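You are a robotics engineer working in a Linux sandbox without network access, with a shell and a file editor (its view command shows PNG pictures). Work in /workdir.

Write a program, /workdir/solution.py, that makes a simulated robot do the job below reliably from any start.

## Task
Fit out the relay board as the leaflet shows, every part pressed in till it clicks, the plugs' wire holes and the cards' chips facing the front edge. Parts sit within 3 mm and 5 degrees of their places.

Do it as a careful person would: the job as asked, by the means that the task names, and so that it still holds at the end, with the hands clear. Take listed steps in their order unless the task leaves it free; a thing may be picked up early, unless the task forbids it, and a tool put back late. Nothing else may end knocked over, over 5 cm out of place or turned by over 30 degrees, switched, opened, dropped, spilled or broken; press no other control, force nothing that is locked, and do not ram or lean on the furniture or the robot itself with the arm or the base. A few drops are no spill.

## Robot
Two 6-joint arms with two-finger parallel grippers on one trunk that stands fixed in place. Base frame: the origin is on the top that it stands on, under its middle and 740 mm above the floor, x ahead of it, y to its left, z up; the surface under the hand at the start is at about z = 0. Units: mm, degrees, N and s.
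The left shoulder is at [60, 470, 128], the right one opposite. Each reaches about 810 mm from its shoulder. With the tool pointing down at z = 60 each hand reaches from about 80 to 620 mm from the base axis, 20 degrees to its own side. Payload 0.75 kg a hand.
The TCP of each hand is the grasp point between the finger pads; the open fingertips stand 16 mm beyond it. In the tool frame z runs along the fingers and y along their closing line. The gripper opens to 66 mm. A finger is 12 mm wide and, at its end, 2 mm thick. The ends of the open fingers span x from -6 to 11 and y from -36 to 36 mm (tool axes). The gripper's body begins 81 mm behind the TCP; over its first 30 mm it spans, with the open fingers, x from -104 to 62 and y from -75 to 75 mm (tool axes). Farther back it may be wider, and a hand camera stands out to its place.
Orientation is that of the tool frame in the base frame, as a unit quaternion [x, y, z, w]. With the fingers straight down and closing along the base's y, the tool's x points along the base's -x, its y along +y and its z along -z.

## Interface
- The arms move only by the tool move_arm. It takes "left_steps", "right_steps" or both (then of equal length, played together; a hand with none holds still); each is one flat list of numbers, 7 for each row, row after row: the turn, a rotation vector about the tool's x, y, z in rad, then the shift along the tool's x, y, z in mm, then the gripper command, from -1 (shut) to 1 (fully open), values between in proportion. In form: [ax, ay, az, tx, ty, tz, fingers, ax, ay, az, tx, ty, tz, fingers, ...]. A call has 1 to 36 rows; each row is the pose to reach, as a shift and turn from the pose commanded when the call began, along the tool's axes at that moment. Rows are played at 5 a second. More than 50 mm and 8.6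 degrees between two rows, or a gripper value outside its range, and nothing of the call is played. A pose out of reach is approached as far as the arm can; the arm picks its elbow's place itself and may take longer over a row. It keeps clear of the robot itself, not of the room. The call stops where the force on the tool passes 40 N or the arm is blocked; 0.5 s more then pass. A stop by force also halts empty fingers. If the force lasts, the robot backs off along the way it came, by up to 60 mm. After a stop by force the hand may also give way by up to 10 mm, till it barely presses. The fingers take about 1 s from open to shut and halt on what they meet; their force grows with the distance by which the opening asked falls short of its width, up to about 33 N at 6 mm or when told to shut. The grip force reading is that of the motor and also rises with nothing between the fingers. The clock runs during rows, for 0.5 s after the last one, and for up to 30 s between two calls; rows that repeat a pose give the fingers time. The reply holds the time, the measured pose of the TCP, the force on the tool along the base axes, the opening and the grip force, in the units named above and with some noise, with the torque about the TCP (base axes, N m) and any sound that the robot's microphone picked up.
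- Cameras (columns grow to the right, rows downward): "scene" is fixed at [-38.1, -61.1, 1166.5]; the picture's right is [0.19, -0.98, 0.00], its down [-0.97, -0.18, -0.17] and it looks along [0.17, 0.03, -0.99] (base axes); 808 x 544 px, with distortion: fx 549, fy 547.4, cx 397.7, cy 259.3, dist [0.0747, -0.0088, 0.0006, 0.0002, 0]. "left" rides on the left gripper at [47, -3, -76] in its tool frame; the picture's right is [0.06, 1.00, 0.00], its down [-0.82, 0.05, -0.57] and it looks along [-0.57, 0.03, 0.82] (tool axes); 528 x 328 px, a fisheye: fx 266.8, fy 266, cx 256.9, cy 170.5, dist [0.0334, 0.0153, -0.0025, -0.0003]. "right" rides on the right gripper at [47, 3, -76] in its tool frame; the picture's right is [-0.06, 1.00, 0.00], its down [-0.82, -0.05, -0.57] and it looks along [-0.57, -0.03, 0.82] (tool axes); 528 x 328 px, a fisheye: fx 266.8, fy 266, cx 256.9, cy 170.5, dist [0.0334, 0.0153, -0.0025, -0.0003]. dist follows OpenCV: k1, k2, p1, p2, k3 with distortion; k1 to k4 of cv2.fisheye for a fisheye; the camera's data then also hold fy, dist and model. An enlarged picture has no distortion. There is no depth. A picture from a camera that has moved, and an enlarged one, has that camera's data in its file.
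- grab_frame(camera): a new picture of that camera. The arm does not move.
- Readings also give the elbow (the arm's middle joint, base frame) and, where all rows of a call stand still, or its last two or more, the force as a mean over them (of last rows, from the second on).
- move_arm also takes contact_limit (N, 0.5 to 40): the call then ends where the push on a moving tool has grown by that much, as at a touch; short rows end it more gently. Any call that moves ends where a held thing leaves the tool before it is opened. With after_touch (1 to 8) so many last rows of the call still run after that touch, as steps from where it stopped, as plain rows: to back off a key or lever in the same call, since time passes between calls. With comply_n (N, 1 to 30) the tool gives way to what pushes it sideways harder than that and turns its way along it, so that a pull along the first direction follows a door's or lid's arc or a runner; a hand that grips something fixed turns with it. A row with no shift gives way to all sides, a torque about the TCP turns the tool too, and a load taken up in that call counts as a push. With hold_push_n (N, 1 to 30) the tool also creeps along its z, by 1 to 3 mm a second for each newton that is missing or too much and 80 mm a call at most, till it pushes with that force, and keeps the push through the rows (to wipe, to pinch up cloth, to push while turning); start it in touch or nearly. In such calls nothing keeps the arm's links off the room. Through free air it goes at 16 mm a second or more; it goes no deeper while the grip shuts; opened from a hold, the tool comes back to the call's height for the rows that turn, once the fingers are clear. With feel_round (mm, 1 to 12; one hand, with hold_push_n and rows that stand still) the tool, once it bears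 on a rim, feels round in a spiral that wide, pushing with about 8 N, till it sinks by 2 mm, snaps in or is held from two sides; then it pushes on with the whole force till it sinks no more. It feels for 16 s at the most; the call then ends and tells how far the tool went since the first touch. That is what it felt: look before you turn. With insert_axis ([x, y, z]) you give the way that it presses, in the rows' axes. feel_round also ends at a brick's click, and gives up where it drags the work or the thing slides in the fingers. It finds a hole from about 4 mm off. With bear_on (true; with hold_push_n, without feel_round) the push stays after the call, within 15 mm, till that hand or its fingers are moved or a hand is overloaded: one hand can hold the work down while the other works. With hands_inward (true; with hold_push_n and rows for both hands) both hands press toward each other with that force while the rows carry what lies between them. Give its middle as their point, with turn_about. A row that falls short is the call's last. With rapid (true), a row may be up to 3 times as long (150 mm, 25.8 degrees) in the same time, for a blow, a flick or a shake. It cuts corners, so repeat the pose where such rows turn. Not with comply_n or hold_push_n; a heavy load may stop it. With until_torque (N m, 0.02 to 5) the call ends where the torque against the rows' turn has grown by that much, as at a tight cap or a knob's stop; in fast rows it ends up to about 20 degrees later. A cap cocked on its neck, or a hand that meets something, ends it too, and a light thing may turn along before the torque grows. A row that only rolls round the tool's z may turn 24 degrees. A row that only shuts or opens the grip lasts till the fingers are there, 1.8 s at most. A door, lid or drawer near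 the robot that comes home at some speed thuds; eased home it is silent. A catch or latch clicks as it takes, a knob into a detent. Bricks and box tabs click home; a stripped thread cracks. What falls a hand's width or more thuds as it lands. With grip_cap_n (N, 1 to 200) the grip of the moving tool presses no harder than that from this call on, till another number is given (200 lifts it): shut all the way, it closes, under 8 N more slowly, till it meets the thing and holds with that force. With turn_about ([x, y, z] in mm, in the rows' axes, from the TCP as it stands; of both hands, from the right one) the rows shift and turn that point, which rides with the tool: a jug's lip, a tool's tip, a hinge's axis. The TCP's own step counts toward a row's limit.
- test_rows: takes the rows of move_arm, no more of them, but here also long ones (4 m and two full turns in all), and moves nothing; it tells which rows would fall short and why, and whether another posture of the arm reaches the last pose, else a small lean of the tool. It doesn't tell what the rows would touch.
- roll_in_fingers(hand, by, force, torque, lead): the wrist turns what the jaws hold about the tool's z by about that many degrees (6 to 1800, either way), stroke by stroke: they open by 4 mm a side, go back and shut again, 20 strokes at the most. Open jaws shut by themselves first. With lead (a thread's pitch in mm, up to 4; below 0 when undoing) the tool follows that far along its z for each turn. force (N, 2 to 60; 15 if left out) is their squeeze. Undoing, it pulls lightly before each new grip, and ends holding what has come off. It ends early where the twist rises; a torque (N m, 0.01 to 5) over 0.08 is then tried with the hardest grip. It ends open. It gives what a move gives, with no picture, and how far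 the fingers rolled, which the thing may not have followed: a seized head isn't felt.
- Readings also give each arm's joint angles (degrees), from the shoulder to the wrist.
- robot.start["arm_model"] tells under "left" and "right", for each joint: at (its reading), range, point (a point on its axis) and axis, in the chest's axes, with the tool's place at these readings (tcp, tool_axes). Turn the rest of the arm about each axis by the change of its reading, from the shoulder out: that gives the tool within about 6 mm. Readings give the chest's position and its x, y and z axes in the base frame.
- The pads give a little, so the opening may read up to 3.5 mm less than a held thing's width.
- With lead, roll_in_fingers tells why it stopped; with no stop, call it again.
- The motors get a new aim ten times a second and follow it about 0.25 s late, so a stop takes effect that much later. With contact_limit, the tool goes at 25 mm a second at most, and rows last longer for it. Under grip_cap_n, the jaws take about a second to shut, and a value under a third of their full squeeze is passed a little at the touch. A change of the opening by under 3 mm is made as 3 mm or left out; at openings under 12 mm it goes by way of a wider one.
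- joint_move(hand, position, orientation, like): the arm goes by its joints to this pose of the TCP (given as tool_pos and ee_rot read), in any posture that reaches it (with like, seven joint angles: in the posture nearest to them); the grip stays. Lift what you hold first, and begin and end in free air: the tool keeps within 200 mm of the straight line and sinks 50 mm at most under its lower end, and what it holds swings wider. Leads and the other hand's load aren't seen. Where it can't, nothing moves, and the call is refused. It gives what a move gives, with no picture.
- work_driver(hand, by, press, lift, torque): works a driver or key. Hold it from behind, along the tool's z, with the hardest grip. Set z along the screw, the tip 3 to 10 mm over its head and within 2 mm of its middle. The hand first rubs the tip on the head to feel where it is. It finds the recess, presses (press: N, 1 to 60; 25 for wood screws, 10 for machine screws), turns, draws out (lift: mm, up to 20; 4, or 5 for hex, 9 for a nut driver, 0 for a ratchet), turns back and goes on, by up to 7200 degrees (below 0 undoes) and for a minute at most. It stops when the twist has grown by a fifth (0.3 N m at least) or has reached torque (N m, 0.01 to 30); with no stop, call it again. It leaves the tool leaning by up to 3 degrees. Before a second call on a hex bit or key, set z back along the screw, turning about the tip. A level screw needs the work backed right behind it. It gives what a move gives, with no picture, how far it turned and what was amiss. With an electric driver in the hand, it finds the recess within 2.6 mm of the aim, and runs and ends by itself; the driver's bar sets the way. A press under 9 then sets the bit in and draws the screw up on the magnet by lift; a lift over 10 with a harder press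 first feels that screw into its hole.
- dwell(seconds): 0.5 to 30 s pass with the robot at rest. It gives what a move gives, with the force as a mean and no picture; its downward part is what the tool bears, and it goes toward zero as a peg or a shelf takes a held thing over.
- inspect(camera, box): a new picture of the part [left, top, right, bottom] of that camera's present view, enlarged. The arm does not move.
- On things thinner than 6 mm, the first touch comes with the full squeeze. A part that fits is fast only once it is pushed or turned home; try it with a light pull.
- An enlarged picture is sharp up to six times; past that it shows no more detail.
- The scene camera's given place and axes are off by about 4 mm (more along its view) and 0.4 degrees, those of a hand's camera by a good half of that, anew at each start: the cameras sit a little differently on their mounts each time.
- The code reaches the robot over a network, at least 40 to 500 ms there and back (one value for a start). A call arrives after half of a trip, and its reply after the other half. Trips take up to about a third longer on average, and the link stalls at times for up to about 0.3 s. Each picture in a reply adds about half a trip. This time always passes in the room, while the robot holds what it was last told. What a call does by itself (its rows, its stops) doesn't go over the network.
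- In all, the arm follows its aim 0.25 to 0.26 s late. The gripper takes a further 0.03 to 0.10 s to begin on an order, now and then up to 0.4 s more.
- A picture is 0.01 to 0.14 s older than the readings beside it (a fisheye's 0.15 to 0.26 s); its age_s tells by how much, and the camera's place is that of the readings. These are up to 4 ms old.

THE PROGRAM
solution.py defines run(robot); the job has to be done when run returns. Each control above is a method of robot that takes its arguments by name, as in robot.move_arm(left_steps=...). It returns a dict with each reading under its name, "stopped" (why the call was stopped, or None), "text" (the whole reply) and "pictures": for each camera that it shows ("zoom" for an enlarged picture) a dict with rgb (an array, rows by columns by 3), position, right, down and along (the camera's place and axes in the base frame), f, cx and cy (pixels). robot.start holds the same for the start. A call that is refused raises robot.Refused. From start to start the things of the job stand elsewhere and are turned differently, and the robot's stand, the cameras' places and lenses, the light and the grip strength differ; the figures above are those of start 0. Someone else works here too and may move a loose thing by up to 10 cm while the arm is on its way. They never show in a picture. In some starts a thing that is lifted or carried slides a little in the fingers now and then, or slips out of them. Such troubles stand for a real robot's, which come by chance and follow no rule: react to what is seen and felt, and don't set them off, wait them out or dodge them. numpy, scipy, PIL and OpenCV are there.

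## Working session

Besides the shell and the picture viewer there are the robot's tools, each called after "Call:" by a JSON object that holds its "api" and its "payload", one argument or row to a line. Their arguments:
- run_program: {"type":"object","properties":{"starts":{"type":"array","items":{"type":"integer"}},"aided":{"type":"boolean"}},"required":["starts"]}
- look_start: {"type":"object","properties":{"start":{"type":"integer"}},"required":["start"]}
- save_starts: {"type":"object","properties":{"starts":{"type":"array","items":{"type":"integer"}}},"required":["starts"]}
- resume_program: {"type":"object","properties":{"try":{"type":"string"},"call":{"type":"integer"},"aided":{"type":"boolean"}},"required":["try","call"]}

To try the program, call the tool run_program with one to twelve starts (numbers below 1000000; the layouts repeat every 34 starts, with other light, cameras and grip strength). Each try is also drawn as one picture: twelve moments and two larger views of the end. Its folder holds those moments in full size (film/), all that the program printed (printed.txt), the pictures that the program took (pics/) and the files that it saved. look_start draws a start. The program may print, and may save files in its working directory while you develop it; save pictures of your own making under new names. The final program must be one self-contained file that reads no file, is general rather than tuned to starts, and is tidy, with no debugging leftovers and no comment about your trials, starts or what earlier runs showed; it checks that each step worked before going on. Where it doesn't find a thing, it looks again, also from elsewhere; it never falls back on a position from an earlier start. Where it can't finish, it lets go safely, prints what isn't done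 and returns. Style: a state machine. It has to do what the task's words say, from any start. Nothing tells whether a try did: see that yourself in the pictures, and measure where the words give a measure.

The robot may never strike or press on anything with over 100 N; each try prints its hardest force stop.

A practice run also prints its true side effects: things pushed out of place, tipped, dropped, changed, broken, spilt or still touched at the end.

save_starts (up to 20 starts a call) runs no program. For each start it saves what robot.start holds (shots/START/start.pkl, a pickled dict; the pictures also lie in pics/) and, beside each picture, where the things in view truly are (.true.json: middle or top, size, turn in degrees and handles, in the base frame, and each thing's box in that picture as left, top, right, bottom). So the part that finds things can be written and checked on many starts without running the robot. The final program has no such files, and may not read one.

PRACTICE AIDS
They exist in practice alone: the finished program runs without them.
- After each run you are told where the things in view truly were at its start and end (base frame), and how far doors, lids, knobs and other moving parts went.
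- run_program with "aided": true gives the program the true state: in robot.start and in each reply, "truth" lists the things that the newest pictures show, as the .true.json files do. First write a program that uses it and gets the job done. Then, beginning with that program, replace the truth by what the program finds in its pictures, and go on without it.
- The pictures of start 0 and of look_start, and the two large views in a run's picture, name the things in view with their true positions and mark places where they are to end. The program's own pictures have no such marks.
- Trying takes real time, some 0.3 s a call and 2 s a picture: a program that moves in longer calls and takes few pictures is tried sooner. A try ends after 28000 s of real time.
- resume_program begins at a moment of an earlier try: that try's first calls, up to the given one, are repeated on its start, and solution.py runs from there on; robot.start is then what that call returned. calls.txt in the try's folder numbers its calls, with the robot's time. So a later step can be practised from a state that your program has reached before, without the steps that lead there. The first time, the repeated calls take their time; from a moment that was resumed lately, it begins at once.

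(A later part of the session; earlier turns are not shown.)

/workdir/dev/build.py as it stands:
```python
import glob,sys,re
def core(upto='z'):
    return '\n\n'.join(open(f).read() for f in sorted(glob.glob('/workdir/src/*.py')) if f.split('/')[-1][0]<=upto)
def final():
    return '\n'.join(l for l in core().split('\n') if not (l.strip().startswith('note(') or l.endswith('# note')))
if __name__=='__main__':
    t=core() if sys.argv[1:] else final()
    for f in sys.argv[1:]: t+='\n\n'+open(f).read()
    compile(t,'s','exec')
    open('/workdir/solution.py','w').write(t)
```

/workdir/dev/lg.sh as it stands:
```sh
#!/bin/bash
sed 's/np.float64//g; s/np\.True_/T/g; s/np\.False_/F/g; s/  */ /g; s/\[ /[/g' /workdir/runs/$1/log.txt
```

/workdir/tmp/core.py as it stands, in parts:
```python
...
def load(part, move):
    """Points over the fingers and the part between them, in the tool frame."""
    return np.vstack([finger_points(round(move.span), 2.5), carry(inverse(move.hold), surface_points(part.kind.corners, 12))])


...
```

View /workdir/runs/022_start155/film.png

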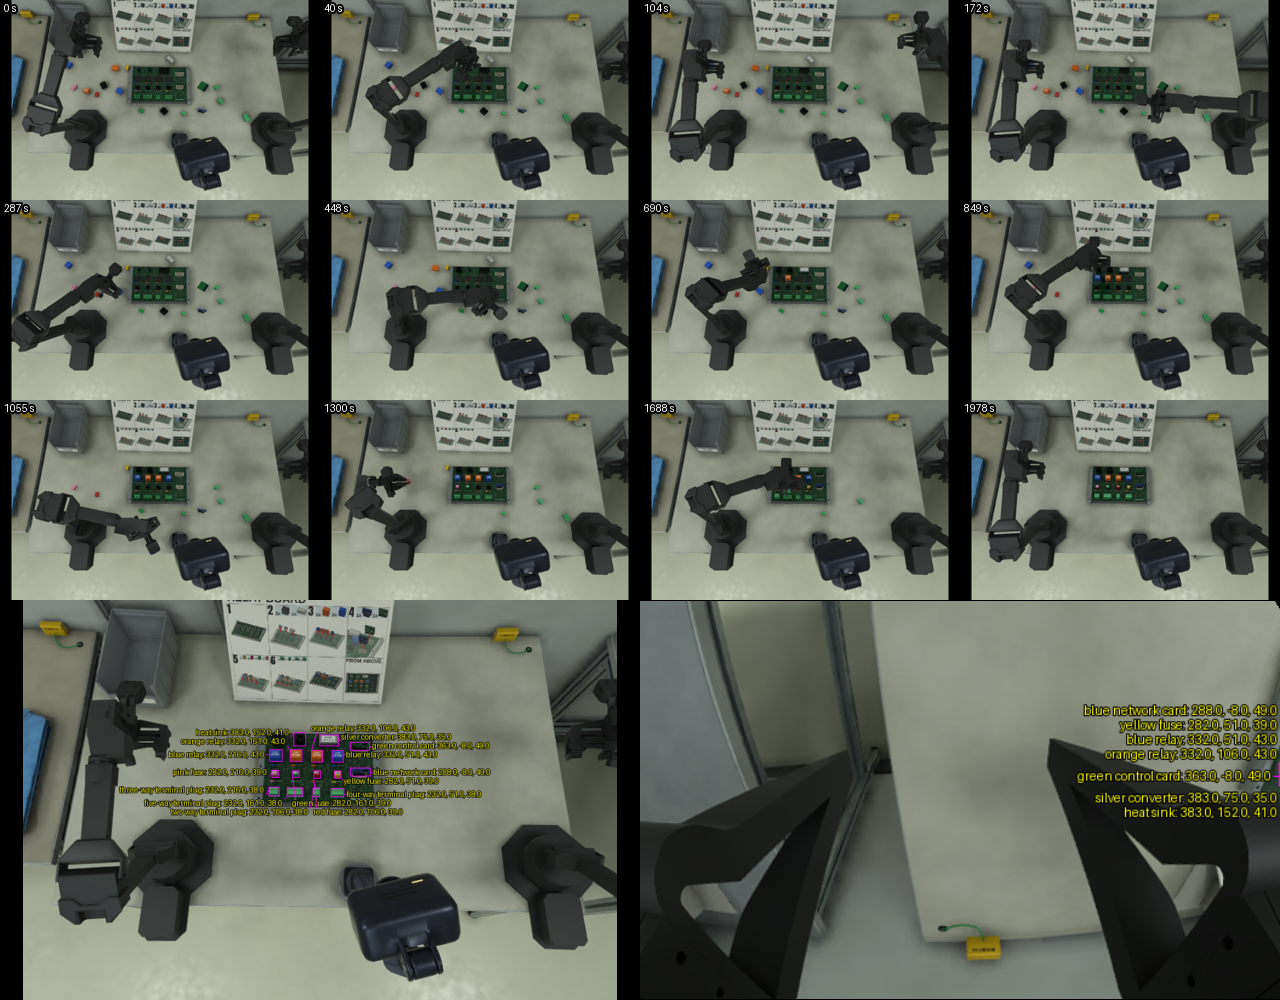

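```bash
cd /workdir; dev/lg.sh 022_start187 | awk -F'[][ ]' '$2>=495 && $2<=625' | cut -c1-330
```

```text
[498 773] pre [(T, 857, (0.98), (0.99)), (T, 857, (0.98), (0.99)), (T, 857, (0.98), (0.99))] [-0.54 0.1 0. ]
[498 773] STATE grasp
[501 780] at grasp [-0.54 -0.31 -1.26] 3.4
[502 782] width 26.7 28.1 33.1
[504 784] hold blue relay 1.00 [0.23 0.15 -1.86] [-0.33 -0.49 0.01]
[504 784] STATE insert
[507 789] hold blue relay 1.00 [0.04 0. -0.11] [-0. -0.03 -0.03]
[508 792] hover [0.29 -2.01 26.9 -0.16 -0.23 -0.15]
[508 792] STATE enter
[510 795] press bear 5.0 [0.18 0.57 2.55 -0.15 0.13 -0.12] [4.3, -6.3, 11.8] 26.7
[510 795] STATE press
[511 797] press bear 7 [0.38 0.37 2.45 -0.15 0.13 -0.11] [2.8, -4.5, 15.9] 26.7
[512 798] press bear 11 [0.4 0.3 2.43 -0.28 -0.09 -0.12] [-2.7, 4.7, 15.7] 26.7
[513 800] TEXT heard: snap
[513 800] press bear 15 [0.21 0.46 1.44 -0.16 -0.1 -0.12] [0.6, -2.3, 21.2] 26.7
[514 802] press bear 16.0 [0.21 0.47 1.44 -0.16 -0.09 -0.23] [1.3, -2.9, 22.9] 26.7
[514 802] STATE release
[515 803] press bear 7.0 [0.21 0.67 1.64 -0.16 -0.09 -0.23] [-1.3, 2.0, -3.6] 26.7
[516 805] press bear 12.0 [0.21 0.57 1.44 -0.16 -0.09 -0.23] [4.0, -8.2, 18.3] 26.7
[517 807] TEXT left hand out of reach, approached as far as the arm can: row 1 (row 1: the arm can't take that pose from this posture; short by 0.0 mm and 3.0 degrees)
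[517 807] STOPPED <run_path>.FellShort: the arm fell short
[517 807] STATE recover
[519 811] STATE choose
[521 811] PLAN K4 next_move blue relay left True 0.0 [333.14 53.33 42.55] [333.14 53.33 25.5 ] tilt [0, 0] 28.1
[521 811] STATE approach
[523 814] STATE grasp
[526 820] at grasp [1.32 -0.42 -0.26] 4.2
[527 822] width 26.7 28.1 33.0
[528 824] TEXT heard: pop
[529 824] hold blue relay 1.00 [-0.05 0.1 -1.57] [0.53 -0.26 0.09]
[529 824] STATE insert
[532 827] hold blue relay 1.00 [0. -0.01 0.03] [-0.03 0.04 -0.03]
[533 830] hover [-0.58 0.02 25.33 -0.05 0.33 -0. ]
[533 830] STATE enter
[535 833] press bear 5.0 [0.06 0.83 2.59 0.26 -0.24 -0.08] [-0.4, 0.3, 9.7] 26.7
[535 833] STATE press
[536 835] press bear 7 [0.21 0.61 2.47 0.03 -0.35 -0.08] [-3.6, 5.2, 10.5] 26.7
[537 836] press bear 11 [0.21 0.51 2.37 0.03 -0.35 -0.08] [1.6, -1.7, 16.0] 26.7
[538 838] TEXT heard: snap
[538 838] press bear 15 [0.2 0.35 1.56 -0.09 -0.34 -0.09] [2.2, -3.8, 21.3] 26.7
[539 840] press bear 16.0 [0.2 0.45 1.46 -0.09 -0.34 -0.09] [-4.2, 6.8, 17.9] 26.7
[539 840] STATE release
[540 841] press bear 7.0 [0.24 0.52 1.67 0.03 -0.23 -0.08] [-4.3, 6.8, -3.3] 26.7
[541 843] press bear 12.0 [0.2 0.45 1.56 -0.09 -0.34 -0.09] [3.3, -5.9, 18.0] 26.7
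[542 844] TEXT stopped in row 1 (left hand): the force on the tool passed its limit at 40 N (the readings are from after the stop); the commanded pose is now the measured one
[542 844] STOPPED <run_path>.Stopped: stopped in row 1 (left hand): the force on the tool passed its limit at 40 N (the readings are from after the stop); the commanded pose is now the measured one
[542 844] STATE recover
[544 848] STATE choose
[546 848] PLAN K4 next_move blue relay left True 0.0 [333.14 53.33 42.55] [333.14 53.33 25.5 ] tilt [0, 0] 28.1
[546 848] STATE approach
[548 851] STATE grasp
[551 857] at grasp [-0.57 -0.67 -0.25] 3.2
[552 858] width 26.7 28.1 33.0
[553 861] TEXT heard: pop
[554 861] hold blue relay 1.00 [-0.1 0.1 -1.56] [0.45 -0.32 0.09]
[554 861] STATE insert
[557 864] hold blue relay 1.00 [-0.01 -0.01 0.04] [-0. 0. 0.]
[558 867] hover [-0.65 1.1 22.92 -0.03 0.12 0.06]
[558 867] STATE enter
[560 870] press bear 5.0 [0. 0.72 2.67 0.3 -0.11 0. ] [-1.0, 1.5, 7.4] 26.7
[560 870] STATE press
[561 872] press bear 7 [0.15 0.5 2.55 0.06 -0.21 -0.12] [-2.6, 2.2, 11.3] 26.7
[562 873] press bear 11 [0.15 0.5 2.45 0.06 -0.21 -0.12] [0.9, -1.3, 15.6] 26.7
[563 875] TEXT heard: snap
[563 875] press bear 15 [0.44 0.33 1.44 -0.05 -0.21 -0.01] [2.9, -4.4, 19.0] 26.7
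[564 876] press bear 16.0 [0.35 0.49 1.38 0.41 0.01 -0.11] [-5.0, 7.4, 15.9] 26.7
[564 876] STATE release
[565 878] press bear 7.0 [0.45 0.59 1.58 0.41 0.01 -0.11] [-4.6, 6.9, -6.3] 26.7
[566 879] press bear 12.0 [0.35 0.49 1.38 0.41 0.01 -0.11] [-0.1, 0.1, 14.7] 26.7
[569 885] STATE confirm
[569 885] MOUNTED K4
[569 885] STATE choose
[572 887] PLAN CONTROL next_move control card left False 8.5 [277.57 -134.5 4.66] [101.02 131.01 7.18] tilt [33, 33] 47.8
[572 887] STATE approach
[575 891] pre [(T, 1679, (0.51), (0.92)), (T, 1677, (0.62), (0.93)), (T, 1677, (0.61), (0.93))] [1.26 -1.07 0. ]
[575 891] STATE grasp
[578 898] at grasp [0.95 -0.53 -2.44] 2.8
[579 900] width 46.7 47.8 32.9
[581 903] hold control card 1.00 [0.48 0.11 -2.7 ] [0.31 0.11 -0.17]
[581 903] twin 184 0.97 0.94
[581 903] STATE set_down
[584 909] hold control card 0.92 [0.05 0.01 -0.02] [-0.1 0.03 -0.03]
[586 914] set [0.88 -0.61 -0.57 -0.09 0.28 0.07] 6.0
[589 919] STATE choose
[591 919] PLAN CONTROL next_move control card left False 6.3 [80. 140. 4.66] [60. 160. 0.] tilt [39, 57] 47.8
[591 919] STATE approach
[596 928] pre [(T, 2135, (0.8), (0.96)), (T, 2120, (0.68), (0.95)), (T, 2120, (0.69), (0.95))] [0.07 -1.67 0. ]
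[596 928] STATE grasp
[599 935] at grasp [-0.5 1.37 -0.76] 6.0
[600 937] width 46.7 47.8 33.0
[603 940] hold control card 0.75 [0.85 0.09 -0.53] [0.22 -0.5 0.04]
[603 940] twin 244 0.94 0.9
[603 940] STATE set_down
[608 949] hold control card 0.71 [0.08 0.03 -0.1 ] [-0.01 0.09 -0.01]
[610 955] set [-0.18 -0.5 0.76 -0.18 0.18 0.15] 4.0
[613 959] STATE choose
[615 959] PLAN CONTROL next_move control card left True 0.7 [60. 160. 23.] [364.61 -5.41 25.5 ] tilt [8, 8] 47.8
[615 959] STATE approach
[620 969] pre [(T, 965, (0.99), (0.9)), (T, 965, (0.99), (0.9)), (F, 817, (0.99), (0.76))] [-0.01 -0.21 0. ]
[620 969] STATE grasp
[623 977] at grasp [1. -0.21 0.3 ] 3.5
[624 978] width 46.7 47.8 33.0
```

```bash
cd /workdir; cat dev/lib.py | head -60; cat > tmp/k1.py <<'E'
import sys,pickle,numpy as np
np.set_printoptions(precision=2,suppress=True,linewidth=220)
def recs(run):
    f=open(f'/workdir/runs/{run}/rec.pkl','rb')
    while True:
        try: yield pickle.load(f)
        except EOFError: return
run=sys.argv[1];a,b=int(sys.argv[2]),int(sys.argv[3])
for r in recs(run):
    if r['kind']=='call' and a<=r['n']<=b:
        k=r['k'];h='left' if any('left' in str(x) for x in list(k)+[k.get('hand','')]) else 'right'
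        print(r['n'],r['name'],{x:y for x,y in k.items() if 'steps' not in x and r['name']=='move_arm'})
        if h+'_steps' in k:
            s=np.array(k[h+'_steps']).reshape(-1,7);s[:,:3]=np.degrees(s[:,:3]);print('   first',s[0],'last',s[-1],len(s))
        R=r['r']
        if h+'_tool_pos' in R: print('   ',R['clock'],R[h+'_tool_pos'],R[h+'_contact_force'],R[h+'_width'],R[h+'_grip_force'],R[h+'_joint angles'])
        odd=[l for l in R.get('text','').split('\n') if l and not l.startswith(('clock','left_','right_','chest','left joints','right joints'))]
        if odd: print('   T:',' | '.join(odd)[:400])
    if r['kind']=='play' and a<=r['n']<=b: print('    play cmd',r['cmd'],'q',r['q'])
E
python tmp/k1.py 022_start187 513 519;  python tmp/k1.py 022_start187 539 543; python tmp/k1.py 022_start187 564 569
```

```text
import sys,pickle,json,time,os,glob
sys.path.insert(0,'/workdir/dev')
import build
note=lambda *a:None
dump=lambda **k:None
only=lambda todo,tries:todo
_t=build.core();open('/workdir/tmp/core.py','w').write(_t)
exec(compile(_t,'/workdir/tmp/core.py','exec'))
from PIL import Image
np.set_printoptions(suppress=True,linewidth=220,precision=2)
def tile(ims,n):
    h=max(i.shape[0] for i in ims);w=max(i.shape[1] for i in ims)
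    o=np.zeros((h*((len(ims)+n-1)//n),w*n,3),np.uint8)
    for k,i in enumerate(ims):
        if i.ndim==2:i=np.dstack([i]*3)
        o[k//n*h:k//n*h+i.shape[0],k%n*w:k%n*w+i.shape[1]]=i
    return o
def save(im,f='/workdir/tmp/a.png'): Image.fromarray(np.ascontiguousarray(im).astype(np.uint8)).save(f)
def small(im,w): return cv2.resize(im,(w,int(w*im.shape[0]/im.shape[1])),interpolation=cv2.INTER_AREA)
def gam(im,g=.7): return (255*(im/255.)**g).astype(np.uint8)
def put(im,t,y=12,c=(255,255,0)): cv2.putText(im,str(t),(2,y),0,.4,c,1);return im
def wire(im,view,solids,pose,c=(255,0,255)):
    for s in solids:
        u=view.project(carry(pose,s.corners));cv2.polylines(im,[cv2.convexHull((u*8).astype(np.int32))],True,c,1,cv2.LINE_AA,3)
    return im
class Fake:
    def __init__(s,start): s.start=start
def start_of(s): return pickle.load(open(f'/workdir/shots/{s}/start.pkl','rb'))
def records(d):
    f=open(f'/workdir/runs/{d}/rec.pkl','rb')
    while True:
        try: yield pickle.load(f)
        except (EOFError,pickle.UnpicklingError): return
def unpack(r):
    r=dict(r)
    if r.get('pictures'): r['pictures']={k:dict(p,rgb=cv2.imdecode(p['rgb'],1)) for k,p in r['pictures'].items()}
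    return r
def views(d,want=lambda e:True):
    for e in records(d):
        if e['kind']=='call':last=e
        if e['kind']=='view' and want(e):
            r=unpack(last['r']);p=list(r['pictures'].values())[0]
            v=View(p,e['pose'],[carry(e['tool'],f) for f in fingers(e['width'],2.)])
            v.tool,v.joints,v.tag,v.n,v.h,v.truth,v.width=e['tool'],e['q'],e['tag'],e['n'],e['h'],r.get('truth'),e['width'];yield v
def plot(series,title='',size=(330,240),xl=None,yl=None,line=False):
    W,H=size;im=np.full((H,W,3),255,np.uint8);X=np.concatenate([s[0] for s in series]);Y=np.concatenate([s[1] for s in series])
    xl=xl or (X.min()-1e-6,X.max()+1e-6);yl=yl or (Y.min()-1e-6,Y.max()+1e-6)
    f=lambda x,y:(int(30+(x-xl[0])/(xl[1]-xl[0])*(W-35)),int(H-15-(y-yl[0])/(yl[1]-yl[0])*(H-30)))
    for lim,ax in((xl,0),(yl,1)):
        st=10**math.floor(math.log10((lim[1]-lim[0])/2));st*=1 if (lim[1]-lim[0])/st<8 else 2 if (lim[1]-lim[0])/st<14 else 5
        for t in np.arange(math.ceil(lim[0]/st),lim[1]/st)*st:
            a,b=(f(t,yl[0]),f(t,yl[1])) if ax==0 else (f(xl[0],t),f(xl[1],t));cv2.line(im,a,b,(120,)*3 if abs(t)<1e-9 else (220,)*3)
            cv2.putText(im,f'{t:.4g}',(a[0]-8,H-3) if ax==0 else (0,a[1]+3),0,.33,(0,0,0))
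    for (x,y),c in zip(series,[(200,0,0),(0,0,220),(0,150,0),(200,120,0),(150,0,150),(0,150,150)]*5):
        P=[f(a,b) for a,b in zip(x,y)]
        if line:cv2.polylines(im,[np.array(P,np.int32)],False,c)
        for p in P:cv2.circle(im,p,1 if line else 2,c,-1)
    cv2.putText(im,title,(35,11),0,.42,(0,0,0));return im
513 move_arm {}
   first [-0.55  0.34 -0.    0.74  1.54  4.63 -1.  ] last [-0.55  0.34 -0.    0.74  1.54  4.63 -1.  ] 4
    799.9 [334.2, 49.9, 59.2] [0.6, -2.3, 21.2] 26.7 32.9 [56.1, 32.9, 0.0, 74.4, 2.0, 72.1, 53.3]
   T: heard: snap
    play cmd [-55.92  34.14  74.99  -1.93  72.2  -53.23] q [-56.1   32.79  74.48  -2.02  71.98 -53.43]
514 move_arm {}
   first [-0.09  0.04 -0.    0.28  0.35  1.21 -1.  ] last [-0.09  0.04 -0.    0.28  0.35  1.21 -1.  ] 4
    801.6 [334.2, 49.9, 59.2] [1.3, -2.9, 22.9] 26.7 33.0 [56.1, 32.9, 0.0, 74.4, 2.0, 72.1, 53.3]
    play cmd [-55.93  34.19  75.14  -1.92  72.09 -53.25] q [-56.1   32.79  74.48  -2.02  71.99 -53.31]
515 move_arm {}
   first [  3.2   -2.19   0.08  -4.35  -8.24 -29.09  -1.  ] last [  3.2   -2.19   0.08  -4.35  -8.24 -29.09  -1.  ] 4
    803.1 [334.2, 50.1, 59.4] [-1.3, 2.0, -3.6] 26.7 33.3 [56.1, 32.8, 0.0, 74.4, 2.0, 72.1, 53.3]
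    play cmd [-55.93  31.67  73.78  -2.05  72.09 -53.25] q [-56.09  32.75  74.52  -2.02  71.99 -53.3 ]
516 move_arm {}
   first [-2.65  1.85 -0.08  4.51  8.27 23.8  -1.  ] last [-2.65  1.85 -0.08  4.51  8.27 23.8  -1.  ] 4
    804.7 [334.2, 50.0, 59.2] [4.0, -8.2, 18.3] 26.7 33.1 [56.1, 32.7, 0.0, 74.6, 2.1, 71.9, 53.3]
    play cmd [-55.91  33.75  74.96  -1.98  72.06 -53.22] q [-56.09  32.77  74.51  -2.02  71.97 -53.3 ]
517 move_arm {}
   first [0.   0.   0.   0.   0.   0.   0.22] last [0.   0.   0.   0.   0.   0.   0.22] 2
    806.7 [334.5, 49.9, 59.3] [4.2, -5.8, 1.1] 39.7 0.2 [56.1, 32.7, 0.0, 74.6, 2.0, 71.7, 53.3]
   T: left hand out of reach, approached as far as the arm can: row 1 (row 1: the arm can't take that pose from this posture; short by 0.0 mm and 3.0 degrees)
    play cmd [-55.88  31.49  74.26  -1.92  71.69 -53.12] q [-56.12  32.66  74.69  -1.9   71.68 -53.36]
518 move_arm {}
   first [  0.83  -0.6    0.05  -1.    -2.3  -19.29   0.22] last [  0.84  -0.59   0.12   0.15  -2.86 -69.45   0.22] 11
    809.7 [330.6, 57.1, 96.9] [2.5, -3.5, -4.7] 39.7 0.0 [56.0, 29.1, 0.0, 73.3, 2.1, 76.8, 53.2]
    play cmd [-55.82  27.85  66.91  -1.87  81.66 -53.31] q [-55.95  29.06  73.4   -2.05  76.71 -53.21]
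519 joint_move {}
    810.9 [335.0, 50.9, 125.6] [-2.9, 3.2, -4.5] 39.7 0.0 [55.9, 29.1, 0.0, 67.9, 1.9, 81.5, 53.2]
539 move_arm {}
   first [-0.15  0.1  -0.    0.29  0.22  1.16 -1.  ] last [-0.15  0.1  -0.    0.29  0.22  1.16 -1.  ] 4
    839.5 [331.9, 49.7, 57.5] [-4.2, 6.8, 17.9] 26.7 33.2 [56.5, 33.2, 0.0, 74.0, 1.5, 72.8, 54.1]
    play cmd [-56.55  34.54  74.7   -1.47  72.76 -54.  ] q [-56.54  33.19  74.1   -1.46  72.69 -54.16]
540 move_arm {}
   first [  2.99  -2.05   0.07  -4.19  -7.24 -27.18  -1.  ] last [  2.99  -2.05   0.07  -4.19  -7.24 -27.18  -1.  ] 4
    841.0 [332.0, 49.7, 57.7] [-4.3, 6.8, -3.3] 26.7 32.7 [56.5, 33.3, 0.0, 73.9, 1.5, 72.9, 54.1]
    play cmd [-56.53  32.16  73.47  -1.54  72.74 -53.98] q [-56.52  33.31  73.87  -1.49  72.98 -54.13]
541 move_arm {}
   first [-2.43  1.69 -0.06  4.04  7.07 21.95 -1.  ] last [-2.43  1.69 -0.06  4.04  7.07 21.95 -1.  ] 4
    842.6 [331.9, 49.7, 57.6] [3.3, -5.9, 18.0] 26.7 33.4 [56.5, 33.2, 0.0, 74.1, 1.5, 72.7, 54.1]
    play cmd [-56.52  34.11  74.5   -1.5   72.73 -53.97] q [-56.54  33.19  74.09  -1.46  72.71 -54.16]
542 move_arm {}
   first [0.   0.   0.   0.   0.   0.   0.22] last [0.   0.   0.   0.   0.   0.   0.22] 2
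    843.6 [330.9, 52.5, 52.2] [-1.3, 1.5, -1.0] 33.8 0.0 [56.5, 33.7, 0.0, 74.3, 1.4, 73.0, 54.2]
   T: stops so far: 1, the hardest at 40 N | stopped in row 1 (left hand): the force on the tool passed its limit at 40 N (the readings are from after the stop); the commanded pose is now the measured one
    play cmd [-56.5   32.49  73.98  -1.24  72.84 -54.  ] q [-56.48  33.71  74.27  -1.41  73.09 -54.11]
543 move_arm {}
   first [  0.77  -0.54   0.04  -0.84  -1.69 -16.87   0.22] last [  0.78  -0.52   0.15   0.76  -0.71 -68.43   0.22] 12
    846.8 [331.3, 51.4, 108.8] [2.7, -3.3, -4.1] 39.7 0.1 [56.5, 30.9, 0.0, 68.0, 1.5, 81.9, 54.1]
   T: stops so far: 1, the hardest at 40 N
    play cmd [-56.45  28.77  66.96  -1.23  82.64 -54.03] q [-56.46  30.97  67.87  -1.49  82.05 -54.18]
564 move_arm {}
   first [-0.07  0.05  0.01 -0.41 -0.07  0.71 -1.  ] last [-0.07  0.05  0.01 -0.41 -0.07  0.71 -1.  ] 4
    876.2 [333.8, 49.5, 57.9] [-5.0, 7.4, 15.9] 26.7 32.8 [56.6, 33.5, 0.0, 73.5, 1.0, 73.2, 54.3]
   T: stops so far: 1, the hardest at 40 N
    play cmd [-56.46  34.49  74.38  -0.88  72.79 -54.2 ] q [-56.55  33.59  73.33  -0.99  73.32 -54.32]
565 move_arm {}
   first [  3.08  -2.12   0.03  -4.06  -6.81 -28.47  -1.  ] last [  3.08  -2.12   0.03  -4.06  -6.81 -28.47  -1.  ] 4
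    877.8 [333.9, 49.6, 58.1] [-4.6, 6.9, -6.3] 26.7 32.9 [56.5, 33.5, 0.0, 73.5, 1.0, 73.2, 54.3]
   T: stops so far: 1, the hardest at 40 N
    play cmd [-56.46  31.88  73.31  -0.96  72.73 -54.21] q [-56.54  33.57  73.32  -0.99  73.35 -54.3 ]
566 move_arm {}
   first [-2.59  1.8  -0.03  4.22  7.22 23.58 -1.  ] last [-2.59  1.8  -0.03  4.22  7.22 23.58 -1.  ] 4
    879.4 [333.8, 49.5, 57.9] [-0.1, 0.1, 14.7] 26.7 33.2 [56.5, 33.5, 0.0, 73.5, 1.1, 73.2, 54.3]
   T: stops so far: 1, the hardest at 40 N
    play cmd [-56.43  34.04  74.29  -0.92  72.75 -54.17] q [-56.55  33.59  73.33  -0.99  73.32 -54.32]
567 move_arm {}
   first [0.   0.   0.   0.   0.   0.   0.22] last [0.   0.   0.   0.   0.   0.   0.22] 2
    881.6 [334.2, 49.3, 57.9] [3.1, -5.4, 1.4] 39.7 0.1 [56.5, 33.5, 0.0, 73.5, 1.0, 73.0, 54.3]
   T: stops so far: 1, the hardest at 40 N
    play cmd [-56.43  34.04  74.29  -0.92  72.75 -54.17] q [-56.54  33.55  73.39  -0.96  73.13 -54.43]
568 move_arm {}
   first [  2.9   -2.26   0.17  -3.3   -7.93 -38.37   0.22] last [   2.92   -2.24    0.38    0.32   -5.43 -108.48    0.22] 7
    883.8 [335.9, 48.4, 135.1] [0.7, -1.1, -5.5] 39.7 0.0 [56.5, 30.7, 0.0, 63.3, 0.8, 86.1, 54.3]
   T: stops so far: 1, the hardest at 40 N
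    play cmd [-56.68  28.53  62.61  -0.75  86.26 -54.31] q [-56.53  30.78  63.11  -0.67  86.15 -54.31]
569 joint_move {}
    884.7 [335.0, 48.0, 135.8] [3.2, -4.8, -4.9] 39.7 0.1 [56.6, 30.7, 0.0, 63.2, 0.8, 86.1, 54.3]
   T: stops so far: 1, the hardest at 40 N
```

```bash
cd /workdir; dev/lg.sh 021_start152 | grep -n "MOUNTED X2" ; dev/lg.sh 021_start152 | grep -B24 "MOUNTED X2" | cut -c1-250; for r in 022_start155; do dev/lg.sh $r | grep -B75 "MOUNTED X2" | cut -c1-250; done
```

```text
598:[1028 1656] MOUNTED X2
[996 1603] set [-0.45 0.64 -0.31 -0.06 0.05 -0.31] 2.3
[999 1608] STATE choose
[1001 1608] PLAN X2 next_move five-way plug right True 0.7 [320. -480. 12.5] [234.62 63.1 25.5 ] tilt [8, 8] 37.800000000000004
[1001 1608] STATE approach
[1005 1614] pre [(T, 769, (0.95), (0.97)), (T, 769, (0.96), (0.97)), (F, 608, (0.96), (0.84))] [-0.46 0.41 0. ]
[1005 1614] STATE grasp
[1008 1621] at grasp [-0.51 -0.15 0.73] 3.8
[1009 1622] width 37.0 37.800000000000004 26.1
[1012 1625] hold five-way plug 1.00 [-0.38 -0.06 1.85] [0.21 1.76 0.36]
[1012 1625] twin 185 0.98 0.86
[1012 1625] STATE insert
[1017 1636] hold five-way plug 0.99 [0.1 0.02 -0.26] [0.03 -0.12 -0. ]
[1018 1640] hover [-0.26 0.68 22.86 -0.09 -0.07 0.05]
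[1018 1640] STATE enter
[1020 1643] press bear 5.0 [1.48 1.35 5.39 0.14 -0.19 -0.1 ] [0.8, -0.5, 10.4] 37.0
[1020 1643] STATE press
[1021 1645] press bear 7 [1.48 1.43 5.44 0.27 0.04 -0.21] [-2.2, -6.8, 13.9] 37.0
[1022 1646] press bear 11 [1.58 1.26 5.41 0.16 0.05 -0.21] [-1.1, -3.2, 16.8] 37.0
[1023 1648] TEXT heard: snap
[1023 1648] press bear 15 [1.64 0.29 -0.44 -0.29 0.5 0.08] [-2.3, -9.4, 14.2] 37.0
[1024 1649] press bear 16.0 [1.69 0.21 -0.51 -0.07 0.38 0.08] [2.3, 7.3, 17.7] 37.0
[1024 1649] STATE release
[1025 1651] press bear 5.0 [1.34 0.45 0.98 -0.18 0.5 -0.02] [-3.3, -13.6, -11.2] 37.0
[1028 1656] STATE confirm
[1028 1656] MOUNTED X2
[1066 1606] hover [1.21 0.23 24.44 0.31 -0.19 -0.37]
[1066 1606] STATE enter
[1068 1610] press bear 5.0 [0.47 -0.04 6.23 0.15 -0.11 0.1 ] [2.1, 10.1, 13.9] 16.8
[1069 1626] TEXT the right tool went since the first touch: [0.3, 3.4, -3.1]
[1070 1628] TEXT stopped in row 3 (right hand): the force on the tool changed by as much as was asked; the commanded pose now lies on the row's line, as far along as the tool got
[1070 1628] press feel [0.56 3.41 3.17 0.23 0.29 0.18] [-0.6, -3.1, -0.3] 16.8
[1070 1628] STATE press
[1071 1629] press bear 7 [0.49 3.28 3.13 -0.02 0.07 -0.02] [-4.4, -15.5, 13.4] 16.8
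[1072 1631] press bear 11 [0.5 3.36 3.04 0.14 0.07 -0.02] [-3.8, -16.6, 17.3] 16.8
[1073 1632] press bear 15 [0.5 3.36 3.04 0.14 0.07 -0.02] [-1.1, -7.1, 22.5] 16.8
[1074 1634] press bear 19 [0.54 3.31 3.03 0.05 0.01 -0.12] [-5.4, -20.8, 22.7] 16.8
[1075 1635] press bear 23 [0.45 3.21 2.74 0.05 0.17 -0.09] [2.3, 9.2, 34.8] 16.8
[1075 1635] STATE withdraw
[1077 1639] STATE insert
[1081 1641] hold five-way plug 0.74 [-0.4 -0.32 -0.15] [-0.18 -3.09 0.5 ]
[1082 1644] hover [1.91 -1.25 22.91 -0.29 -0.22 0.17]
[1082 1644] STATE enter
[1084 1647] press bear 5.0 [0.6 2.03 2.82 0.61 0.1 -0.14] [-1.4, -3.3, 12.7] 16.8
[1084 1647] STATE press
[1085 1649] press bear 7 [0.45 2.34 2.36 0.04 0.22 -0.35] [-3.0, -12.5, 13.0] 16.8
[1086 1650] press bear 11 [0.37 2.62 2.39 0.2 0.38 -0.32] [-3.3, -10.5, 16.5] 16.8
[1087 1652] press bear 15 [0.21 2.58 2.18 0.12 0.26 -0.18] [-4.6, -15.2, 20.0] 16.8
[1088 1653] press bear 19 [0.36 2.34 1.76 0.04 0.22 -0.35] [-4.7, -15.1, 23.4] 16.8
[1089 1655] press bear 23 [0.37 2.61 1.3 0.37 0.2 -0.28] [3.9, 12.7, 34.4] 16.8
[1090 1656] press bear 27 [0.16 2.52 1.18 0.2 0.22 -0.36] [-5.9, -18.5, 27.3] 16.8
[1091 1658] press bear 31 [-0.03 2.54 0.97 0.04 0.38 -0.32] [-6.0, -20.2, 30.1] 16.8
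[1092 1659] TEXT stopped in row 3 (right hand): the force on the tool passed its limit at 40 N (the readings are from after the stop); the commanded pose is now the measured one
[1092 1659] STATE release
[1093 1661] press bear 7.0 [0.01 2.43 -1.48 -0.38 0.27 -0.25] [-5.2, -15.7, 14.5] 16.8
[1094 1663] TEXT right hand out of reach, approached as far as the arm can: row 1 (row 1: the arm is stretched; short by 0.0 mm and 3.0 degrees)
[1094 1663] STOPPED <run_path>.FellShort: the arm fell short
[1094 1663] STATE recover
[1096 1667] STATE choose
[1101 1673] PLAN X2 next_move five-way plug left True 0.0 [236.68 159.09 38. ] [236.68 159.09 25.5 ] tilt [0, 0] 37.800000000000004
[1101 1673] STATE approach
[1103 1677] STATE grasp
[1106 1683] at grasp [-0.81 0.07 -0.33] 4.8
[1107 1685] width 38.4 37.800000000000004 32.8
[1109 1688] hold five-way plug 0.71 [-0.32 -0.14 -2.49] [2.95 1.06 -1.93]
[1109 1688] twin 168 0.93 0.77
[1109 1688] STATE insert
[1112 1690] hold five-way plug 0.93 [-0.56 0.32 1.27] [1.8 0.92 0.19]
[1113 1693] hover [-0.18 1.43 23.62 0.01 0.21 0.25]
[1113 1693] STATE enter
[1115 1696] press bear 5.0 [0.45 0.28 3.89 0.15 -0.13 0.09] [0.8, 0.2, 12.6] 37.8
[1115 1696] STATE press
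[1116 1697] press bear 7 [0.57 0.43 3.41 0.04 -0.14 0.09] [-2.7, 4.2, 14.4] 37.8
[1117 1699] press bear 11 [0.36 0.33 3.41 0.04 -0.14 0.09] [-0.9, 0.2, 17.2] 37.8
[1118 1700] press bear 15 [0.5 0.45 3.14 -0.09 0.07 0.33] [0.4, 0.6, 22.9] 37.6
[1119 1702] press bear 19 [0.61 0.65 2.93 -0.09 0.06 0.45] [0.2, 1.5, 24.9] 37.6
[1120 1703] press bear 23 [0.88 1.18 -0.57 0.02 0.17 0.7 ] [-0.5, 1.5, 21.4] 37.4
[1121 1705] press bear 23 [0.88 1.18 -0.57 0.02 0.17 0.7 ] [-0.5, 1.2, 28.7] 37.4
[1121 1705] STATE withdraw
[1123 1708] STATE insert
[1126 1710] hold five-way plug 0.88 [0.75 -0. -1.61] [-1.01 4.83 2.35]
[1127 1713] hover [-1.35 -0.09 24.98 -0.14 0.25 -0.16]
[1127 1713] STATE enter
[1129 1716] press bear 5.0 [-0.85 0.47 3.19 0.46 0.04 -0.16] [-1.0, 1.1, 12.9] 37.4
[1129 1716] STATE press
[1130 1718] press bear 7 [-0.53 0.63 1.72 0.14 -0.2 -0.29] [0.5, -3.4, 16.5] 37.4
[1131 1719] press bear 7 [-0.53 0.64 1.72 0.14 -0.2 -0.41] [0.6, -4.2, 15.3] 37.4
[1132 1721] press bear 11 [-0.52 0.59 1.53 0.03 -0.21 -0.41] [0.3, -1.1, 19.4] 37.4
[1133 1722] press bear 15 [-0.75 0.58 1.14 0.03 -0.1 -0.41] [-0.7, -1.8, 22.2] 37.4
[1134 1724] press bear 19 [-0.65 0.68 1.14 0.03 -0.1 -0.41] [1.5, -0.3, 24.5] 37.4
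[1135 1725] press bear 23 [-0.68 0.77 1.05 0.02 0.01 -0.4 ] [1.2, -0.7, 32.4] 37.4
[1136 1727] press bear 27 [-0.68 0.77 1.05 0.02 0.01 -0.4 ] [0.7, -0.4, 34.7] 37.4
[1137 1728] TEXT stopped in row 3 (left hand): the force on the tool passed its limit at 41 N (the readings are from after the stop); the commanded pose is now the measured one
[1137 1728] STATE release
[1138 1729] press bear 7.0 [-0.77 0.62 1.07 -0.09 0. -0.41] [-1.3, 3.5, 11.4] 37.4
[1141 1734] STATE poke
[1146 1742] press bear 7 [2.95 1.01 2.4 -0.22 -0.13 0.47] [2.1, -2.2, 10.6] 24.6
[1147 1743] TEXT heard: snap
[1147 1743] press bear 7 [3.63 1.08 1.4 -0.11 0.1 0.59] [-2.8, 4.2, 6.0] 24.6
[1148 1745] press bear 16.0 [3.79 1.38 0.01 -0.11 0.2 0.6 ] [1.5, 0.6, 15.4] 24.6
[1150 1748] STATE confirm
[1150 1748] MOUNTED X2
```

```bash
cd /workdir; for d in runs/022_start*; do r=$(basename $d); dev/lg.sh $r | grep -B4 "STOPPED.*FellShort" | cut -c1-250; echo; done
```

```text
[1092 1659] TEXT stopped in row 3 (right hand): the force on the tool passed its limit at 40 N (the readings are from after the stop); the commanded pose is now the measured one
[1092 1659] STATE release
[1093 1661] press bear 7.0 [0.01 2.43 -1.48 -0.38 0.27 -0.25] [-5.2, -15.7, 14.5] 16.8
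[1094 1663] TEXT right hand out of reach, approached as far as the arm can: row 1 (row 1: the arm is stretched; short by 0.0 mm and 3.0 degrees)
[1094 1663] STOPPED <run_path>.FellShort: the arm fell short
--
[1249 1910] STATE release
[1250 1911] press bear 7.0 [0.91 -0.2 -0.6 0.29 0.05 0.12] [1.2, 4.1, -3.8] 29.4
[1251 1913] press bear 12.0 [0.81 -0.1 -0.7 0.29 0.05 0.12] [-1.9, -5.8, 14.9] 29.4
[1252 1915] TEXT right hand out of reach, approached as far as the arm can: row 1 (row 1: the arm can't take that pose from this posture; short by 0.0 mm and 3.0 degrees)
[1252 1915] STOPPED <run_path>.FellShort: the arm fell short

[525 965] STATE release
[526 967] press bear 7.0 [-0.36 0.25 1.12 -0.04 0.09 -0.19] [-7.9, 15.8, -10.1] 20.2
[527 969] press bear 12.0 [-0.26 0.24 1.12 -0.04 0.08 -0.11] [4.1, -7.5, 18.6] 20.2
[528 971] TEXT left hand out of reach, approached as far as the arm can: row 1 (row 1: the arm can't take that pose from this posture; short by 0.0 mm and 3.0 degrees)
[528 971] STOPPED <run_path>.FellShort: the arm fell short

[282 419] STATE release
[283 421] press bear 7.0 [0.57 -0.68 -0.11 0.34 0.11 -0.39] [-2.3, -7.3, -6.1] 29.4
[284 422] press bear 12.0 [0.67 -0.59 -0.41 0.32 0.11 -0.28] [-0.6, -2.5, 14.8] 29.4
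[285 424] TEXT right hand out of reach, approached as far as the arm can: row 1 (row 1: the arm can't take that pose from this posture; short by 0.0 mm and 3.0 degrees)
[285 424] STOPPED <run_path>.FellShort: the arm fell short

[505 730] STATE release
[506 731] press bear 7.0 [0.2 -0.99 0.98 -0.2 -0.17 -0.1 ] [-2.8, 2.4, -5.9] 26.8
[507 732] press bear 12.0 [0.19 -1.12 0.77 -0.43 -0.17 -0.1 ] [6.7, -10.9, 17.3] 26.8
[508 734] TEXT left hand out of reach, approached as far as the arm can: row 1 (row 1: the arm can't take that pose from this posture; short by 0.0 mm and 3.0 degrees)
[508 734] STOPPED <run_path>.FellShort: the arm fell short
--
[610 885] STATE release
[611 887] press bear 7.0 [-0.3 -0.99 1.19 0.08 -0.12 0.21] [-7.1, 11.1, -11.9] 20.1
[612 888] press bear 12.0 [-0.25 -1.04 1. 0. -0.03 0.21] [-4.5, 8.6, 15.6] 20.1
[613 890] TEXT left hand out of reach, approached as far as the arm can: row 1 (row 1: the arm can't take that pose from this posture; short by 0.0 mm and 3.0 degrees)
[613 890] STOPPED <run_path>.FellShort: the arm fell short

[514 802] STATE release
[515 803] press bear 7.0 [0.21 0.67 1.64 -0.16 -0.09 -0.23] [-1.3, 2.0, -3.6] 26.7
[516 805] press bear 12.0 [0.21 0.57 1.44 -0.16 -0.09 -0.23] [4.0, -8.2, 18.3] 26.7
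[517 807] TEXT left hand out of reach, approached as far as the arm can: row 1 (row 1: the arm can't take that pose from this posture; short by 0.0 mm and 3.0 degrees)
[517 807] STOPPED <run_path>.FellShort: the arm fell short
```

```bash
cd /workdir; cat dev/q24.py; python dev/q24.py 2>&1 | tail -60
```

```text
import re,glob,math,numpy as np,collections,subprocess
R=[];F=collections.defaultdict(list)
for d in sorted(glob.glob('/workdir/runs/0*')):
    n=int(d.split('/')[-1][:3])
    if n<16:continue
    t=subprocess.run(['/workdir/dev/lg.sh',d.split('/')[-1]],capture_output=True,text=True).stdout
    cur=None
    for l in t.split('\n'):
        m=re.search(r'PLAN (\S+) next_move (.*) (left|right) True (\S+) \[.*\] \[(\S+) (\S+) .*tilt \[(\d+), (\d+)\] (\S+)',l)
        if m:
            cur=dict(d=d[-12:],s=m[1],k=m[2],reach=math.hypot(float(m[5])-60,float(m[6])-(470 if m[3]=='left' else -470)),tilt=int(m[8]),feel=0,W=0,span=float(m[9]),cost=float(m[4]),snap=False,hov=None)
        if not cur:continue
        if 'press feel' in l:cur['feel']+=1
        if 'STATE withdraw' in l:cur['W']+=1
        m=re.search(r'hover \[(\S+) (\S+)',l)
        if m and cur['hov'] is None:cur['hov']=math.hypot(float(m[1]),float(m[2]))
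        if 'snap' in l:cur['snap']=True;cur['f']=0 if 'first touch' in l else None
        m=re.search(r'press bear (\S+)',l)
        if m and cur['snap'] and cur.get('f') is None:cur['f']=float(m[1])
        if 'MOUNTED' in l:R.append(cur);F[cur['k'].split()[-1]].append(cur['f']);cur=None
for a,b in((0,350),(350,450),(450,520),(520,580),(580,700)):
    x=[r for r in R if a<=r['reach']<b];print(a,b,len(x),'feel %.2f W %.2f hov %.2f'%(np.mean([r['feel']>0 or r['W']>0 for r in x]),np.mean([r['W']>0 for r in x]),np.mean([r['hov'] for r in x])),collections.Counter(r['tilt'] for r in x))
for k in F:
    x=[r for r in R if r['k'].split()[-1]==k];print(k,sorted(collections.Counter(F[k]).items()),'feel %.2f W %.2f'%(np.mean([r['feel']>0 or r['W']>0 for r in x]),np.mean([r['W']>0 for r in x])))
0 350 24 feel 0.17 W 0.00 hov 1.40 Counter({0: 19, 24: 3, 16: 1, 8: 1})
350 450 137 feel 0.23 W 0.04 hov 1.18 Counter({0: 130, 8: 5, 24: 2})
450 520 186 feel 0.29 W 0.05 hov 1.23 Counter({0: 183, 8: 2, 16: 1})
520 580 110 feel 0.32 W 0.02 hov 1.25 Counter({0: 80, 8: 29, 16: 1})
580 700 66 feel 0.52 W 0.03 hov 1.75 Counter({24: 29, 16: 29, 8: 8})
sink [(0, 1), (7.0, 1), (11.0, 22), (15.0, 35), (19.0, 3)] feel 0.26 W 0.03
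relay [(0, 5), (5.0, 2), (7.0, 1), (11.0, 16), (15.0, 90), (19.0, 10)] feel 0.15 W 0.02
card [(0, 7), (5.0, 11), (7.0, 41), (11.0, 3)] feel 0.11 W 0.00
fuse [(0, 27), (7.0, 46), (11.0, 48), (15.0, 1)] feel 0.24 W 0.01
plug [(0, 59), (7.0, 6), (11.0, 37), (15.0, 19), (19.0, 2)] feel 0.64 W 0.09
converter [(11.0, 2), (15.0, 16), (19.0, 11), (23.0, 1)] feel 0.30 W 0.10
```

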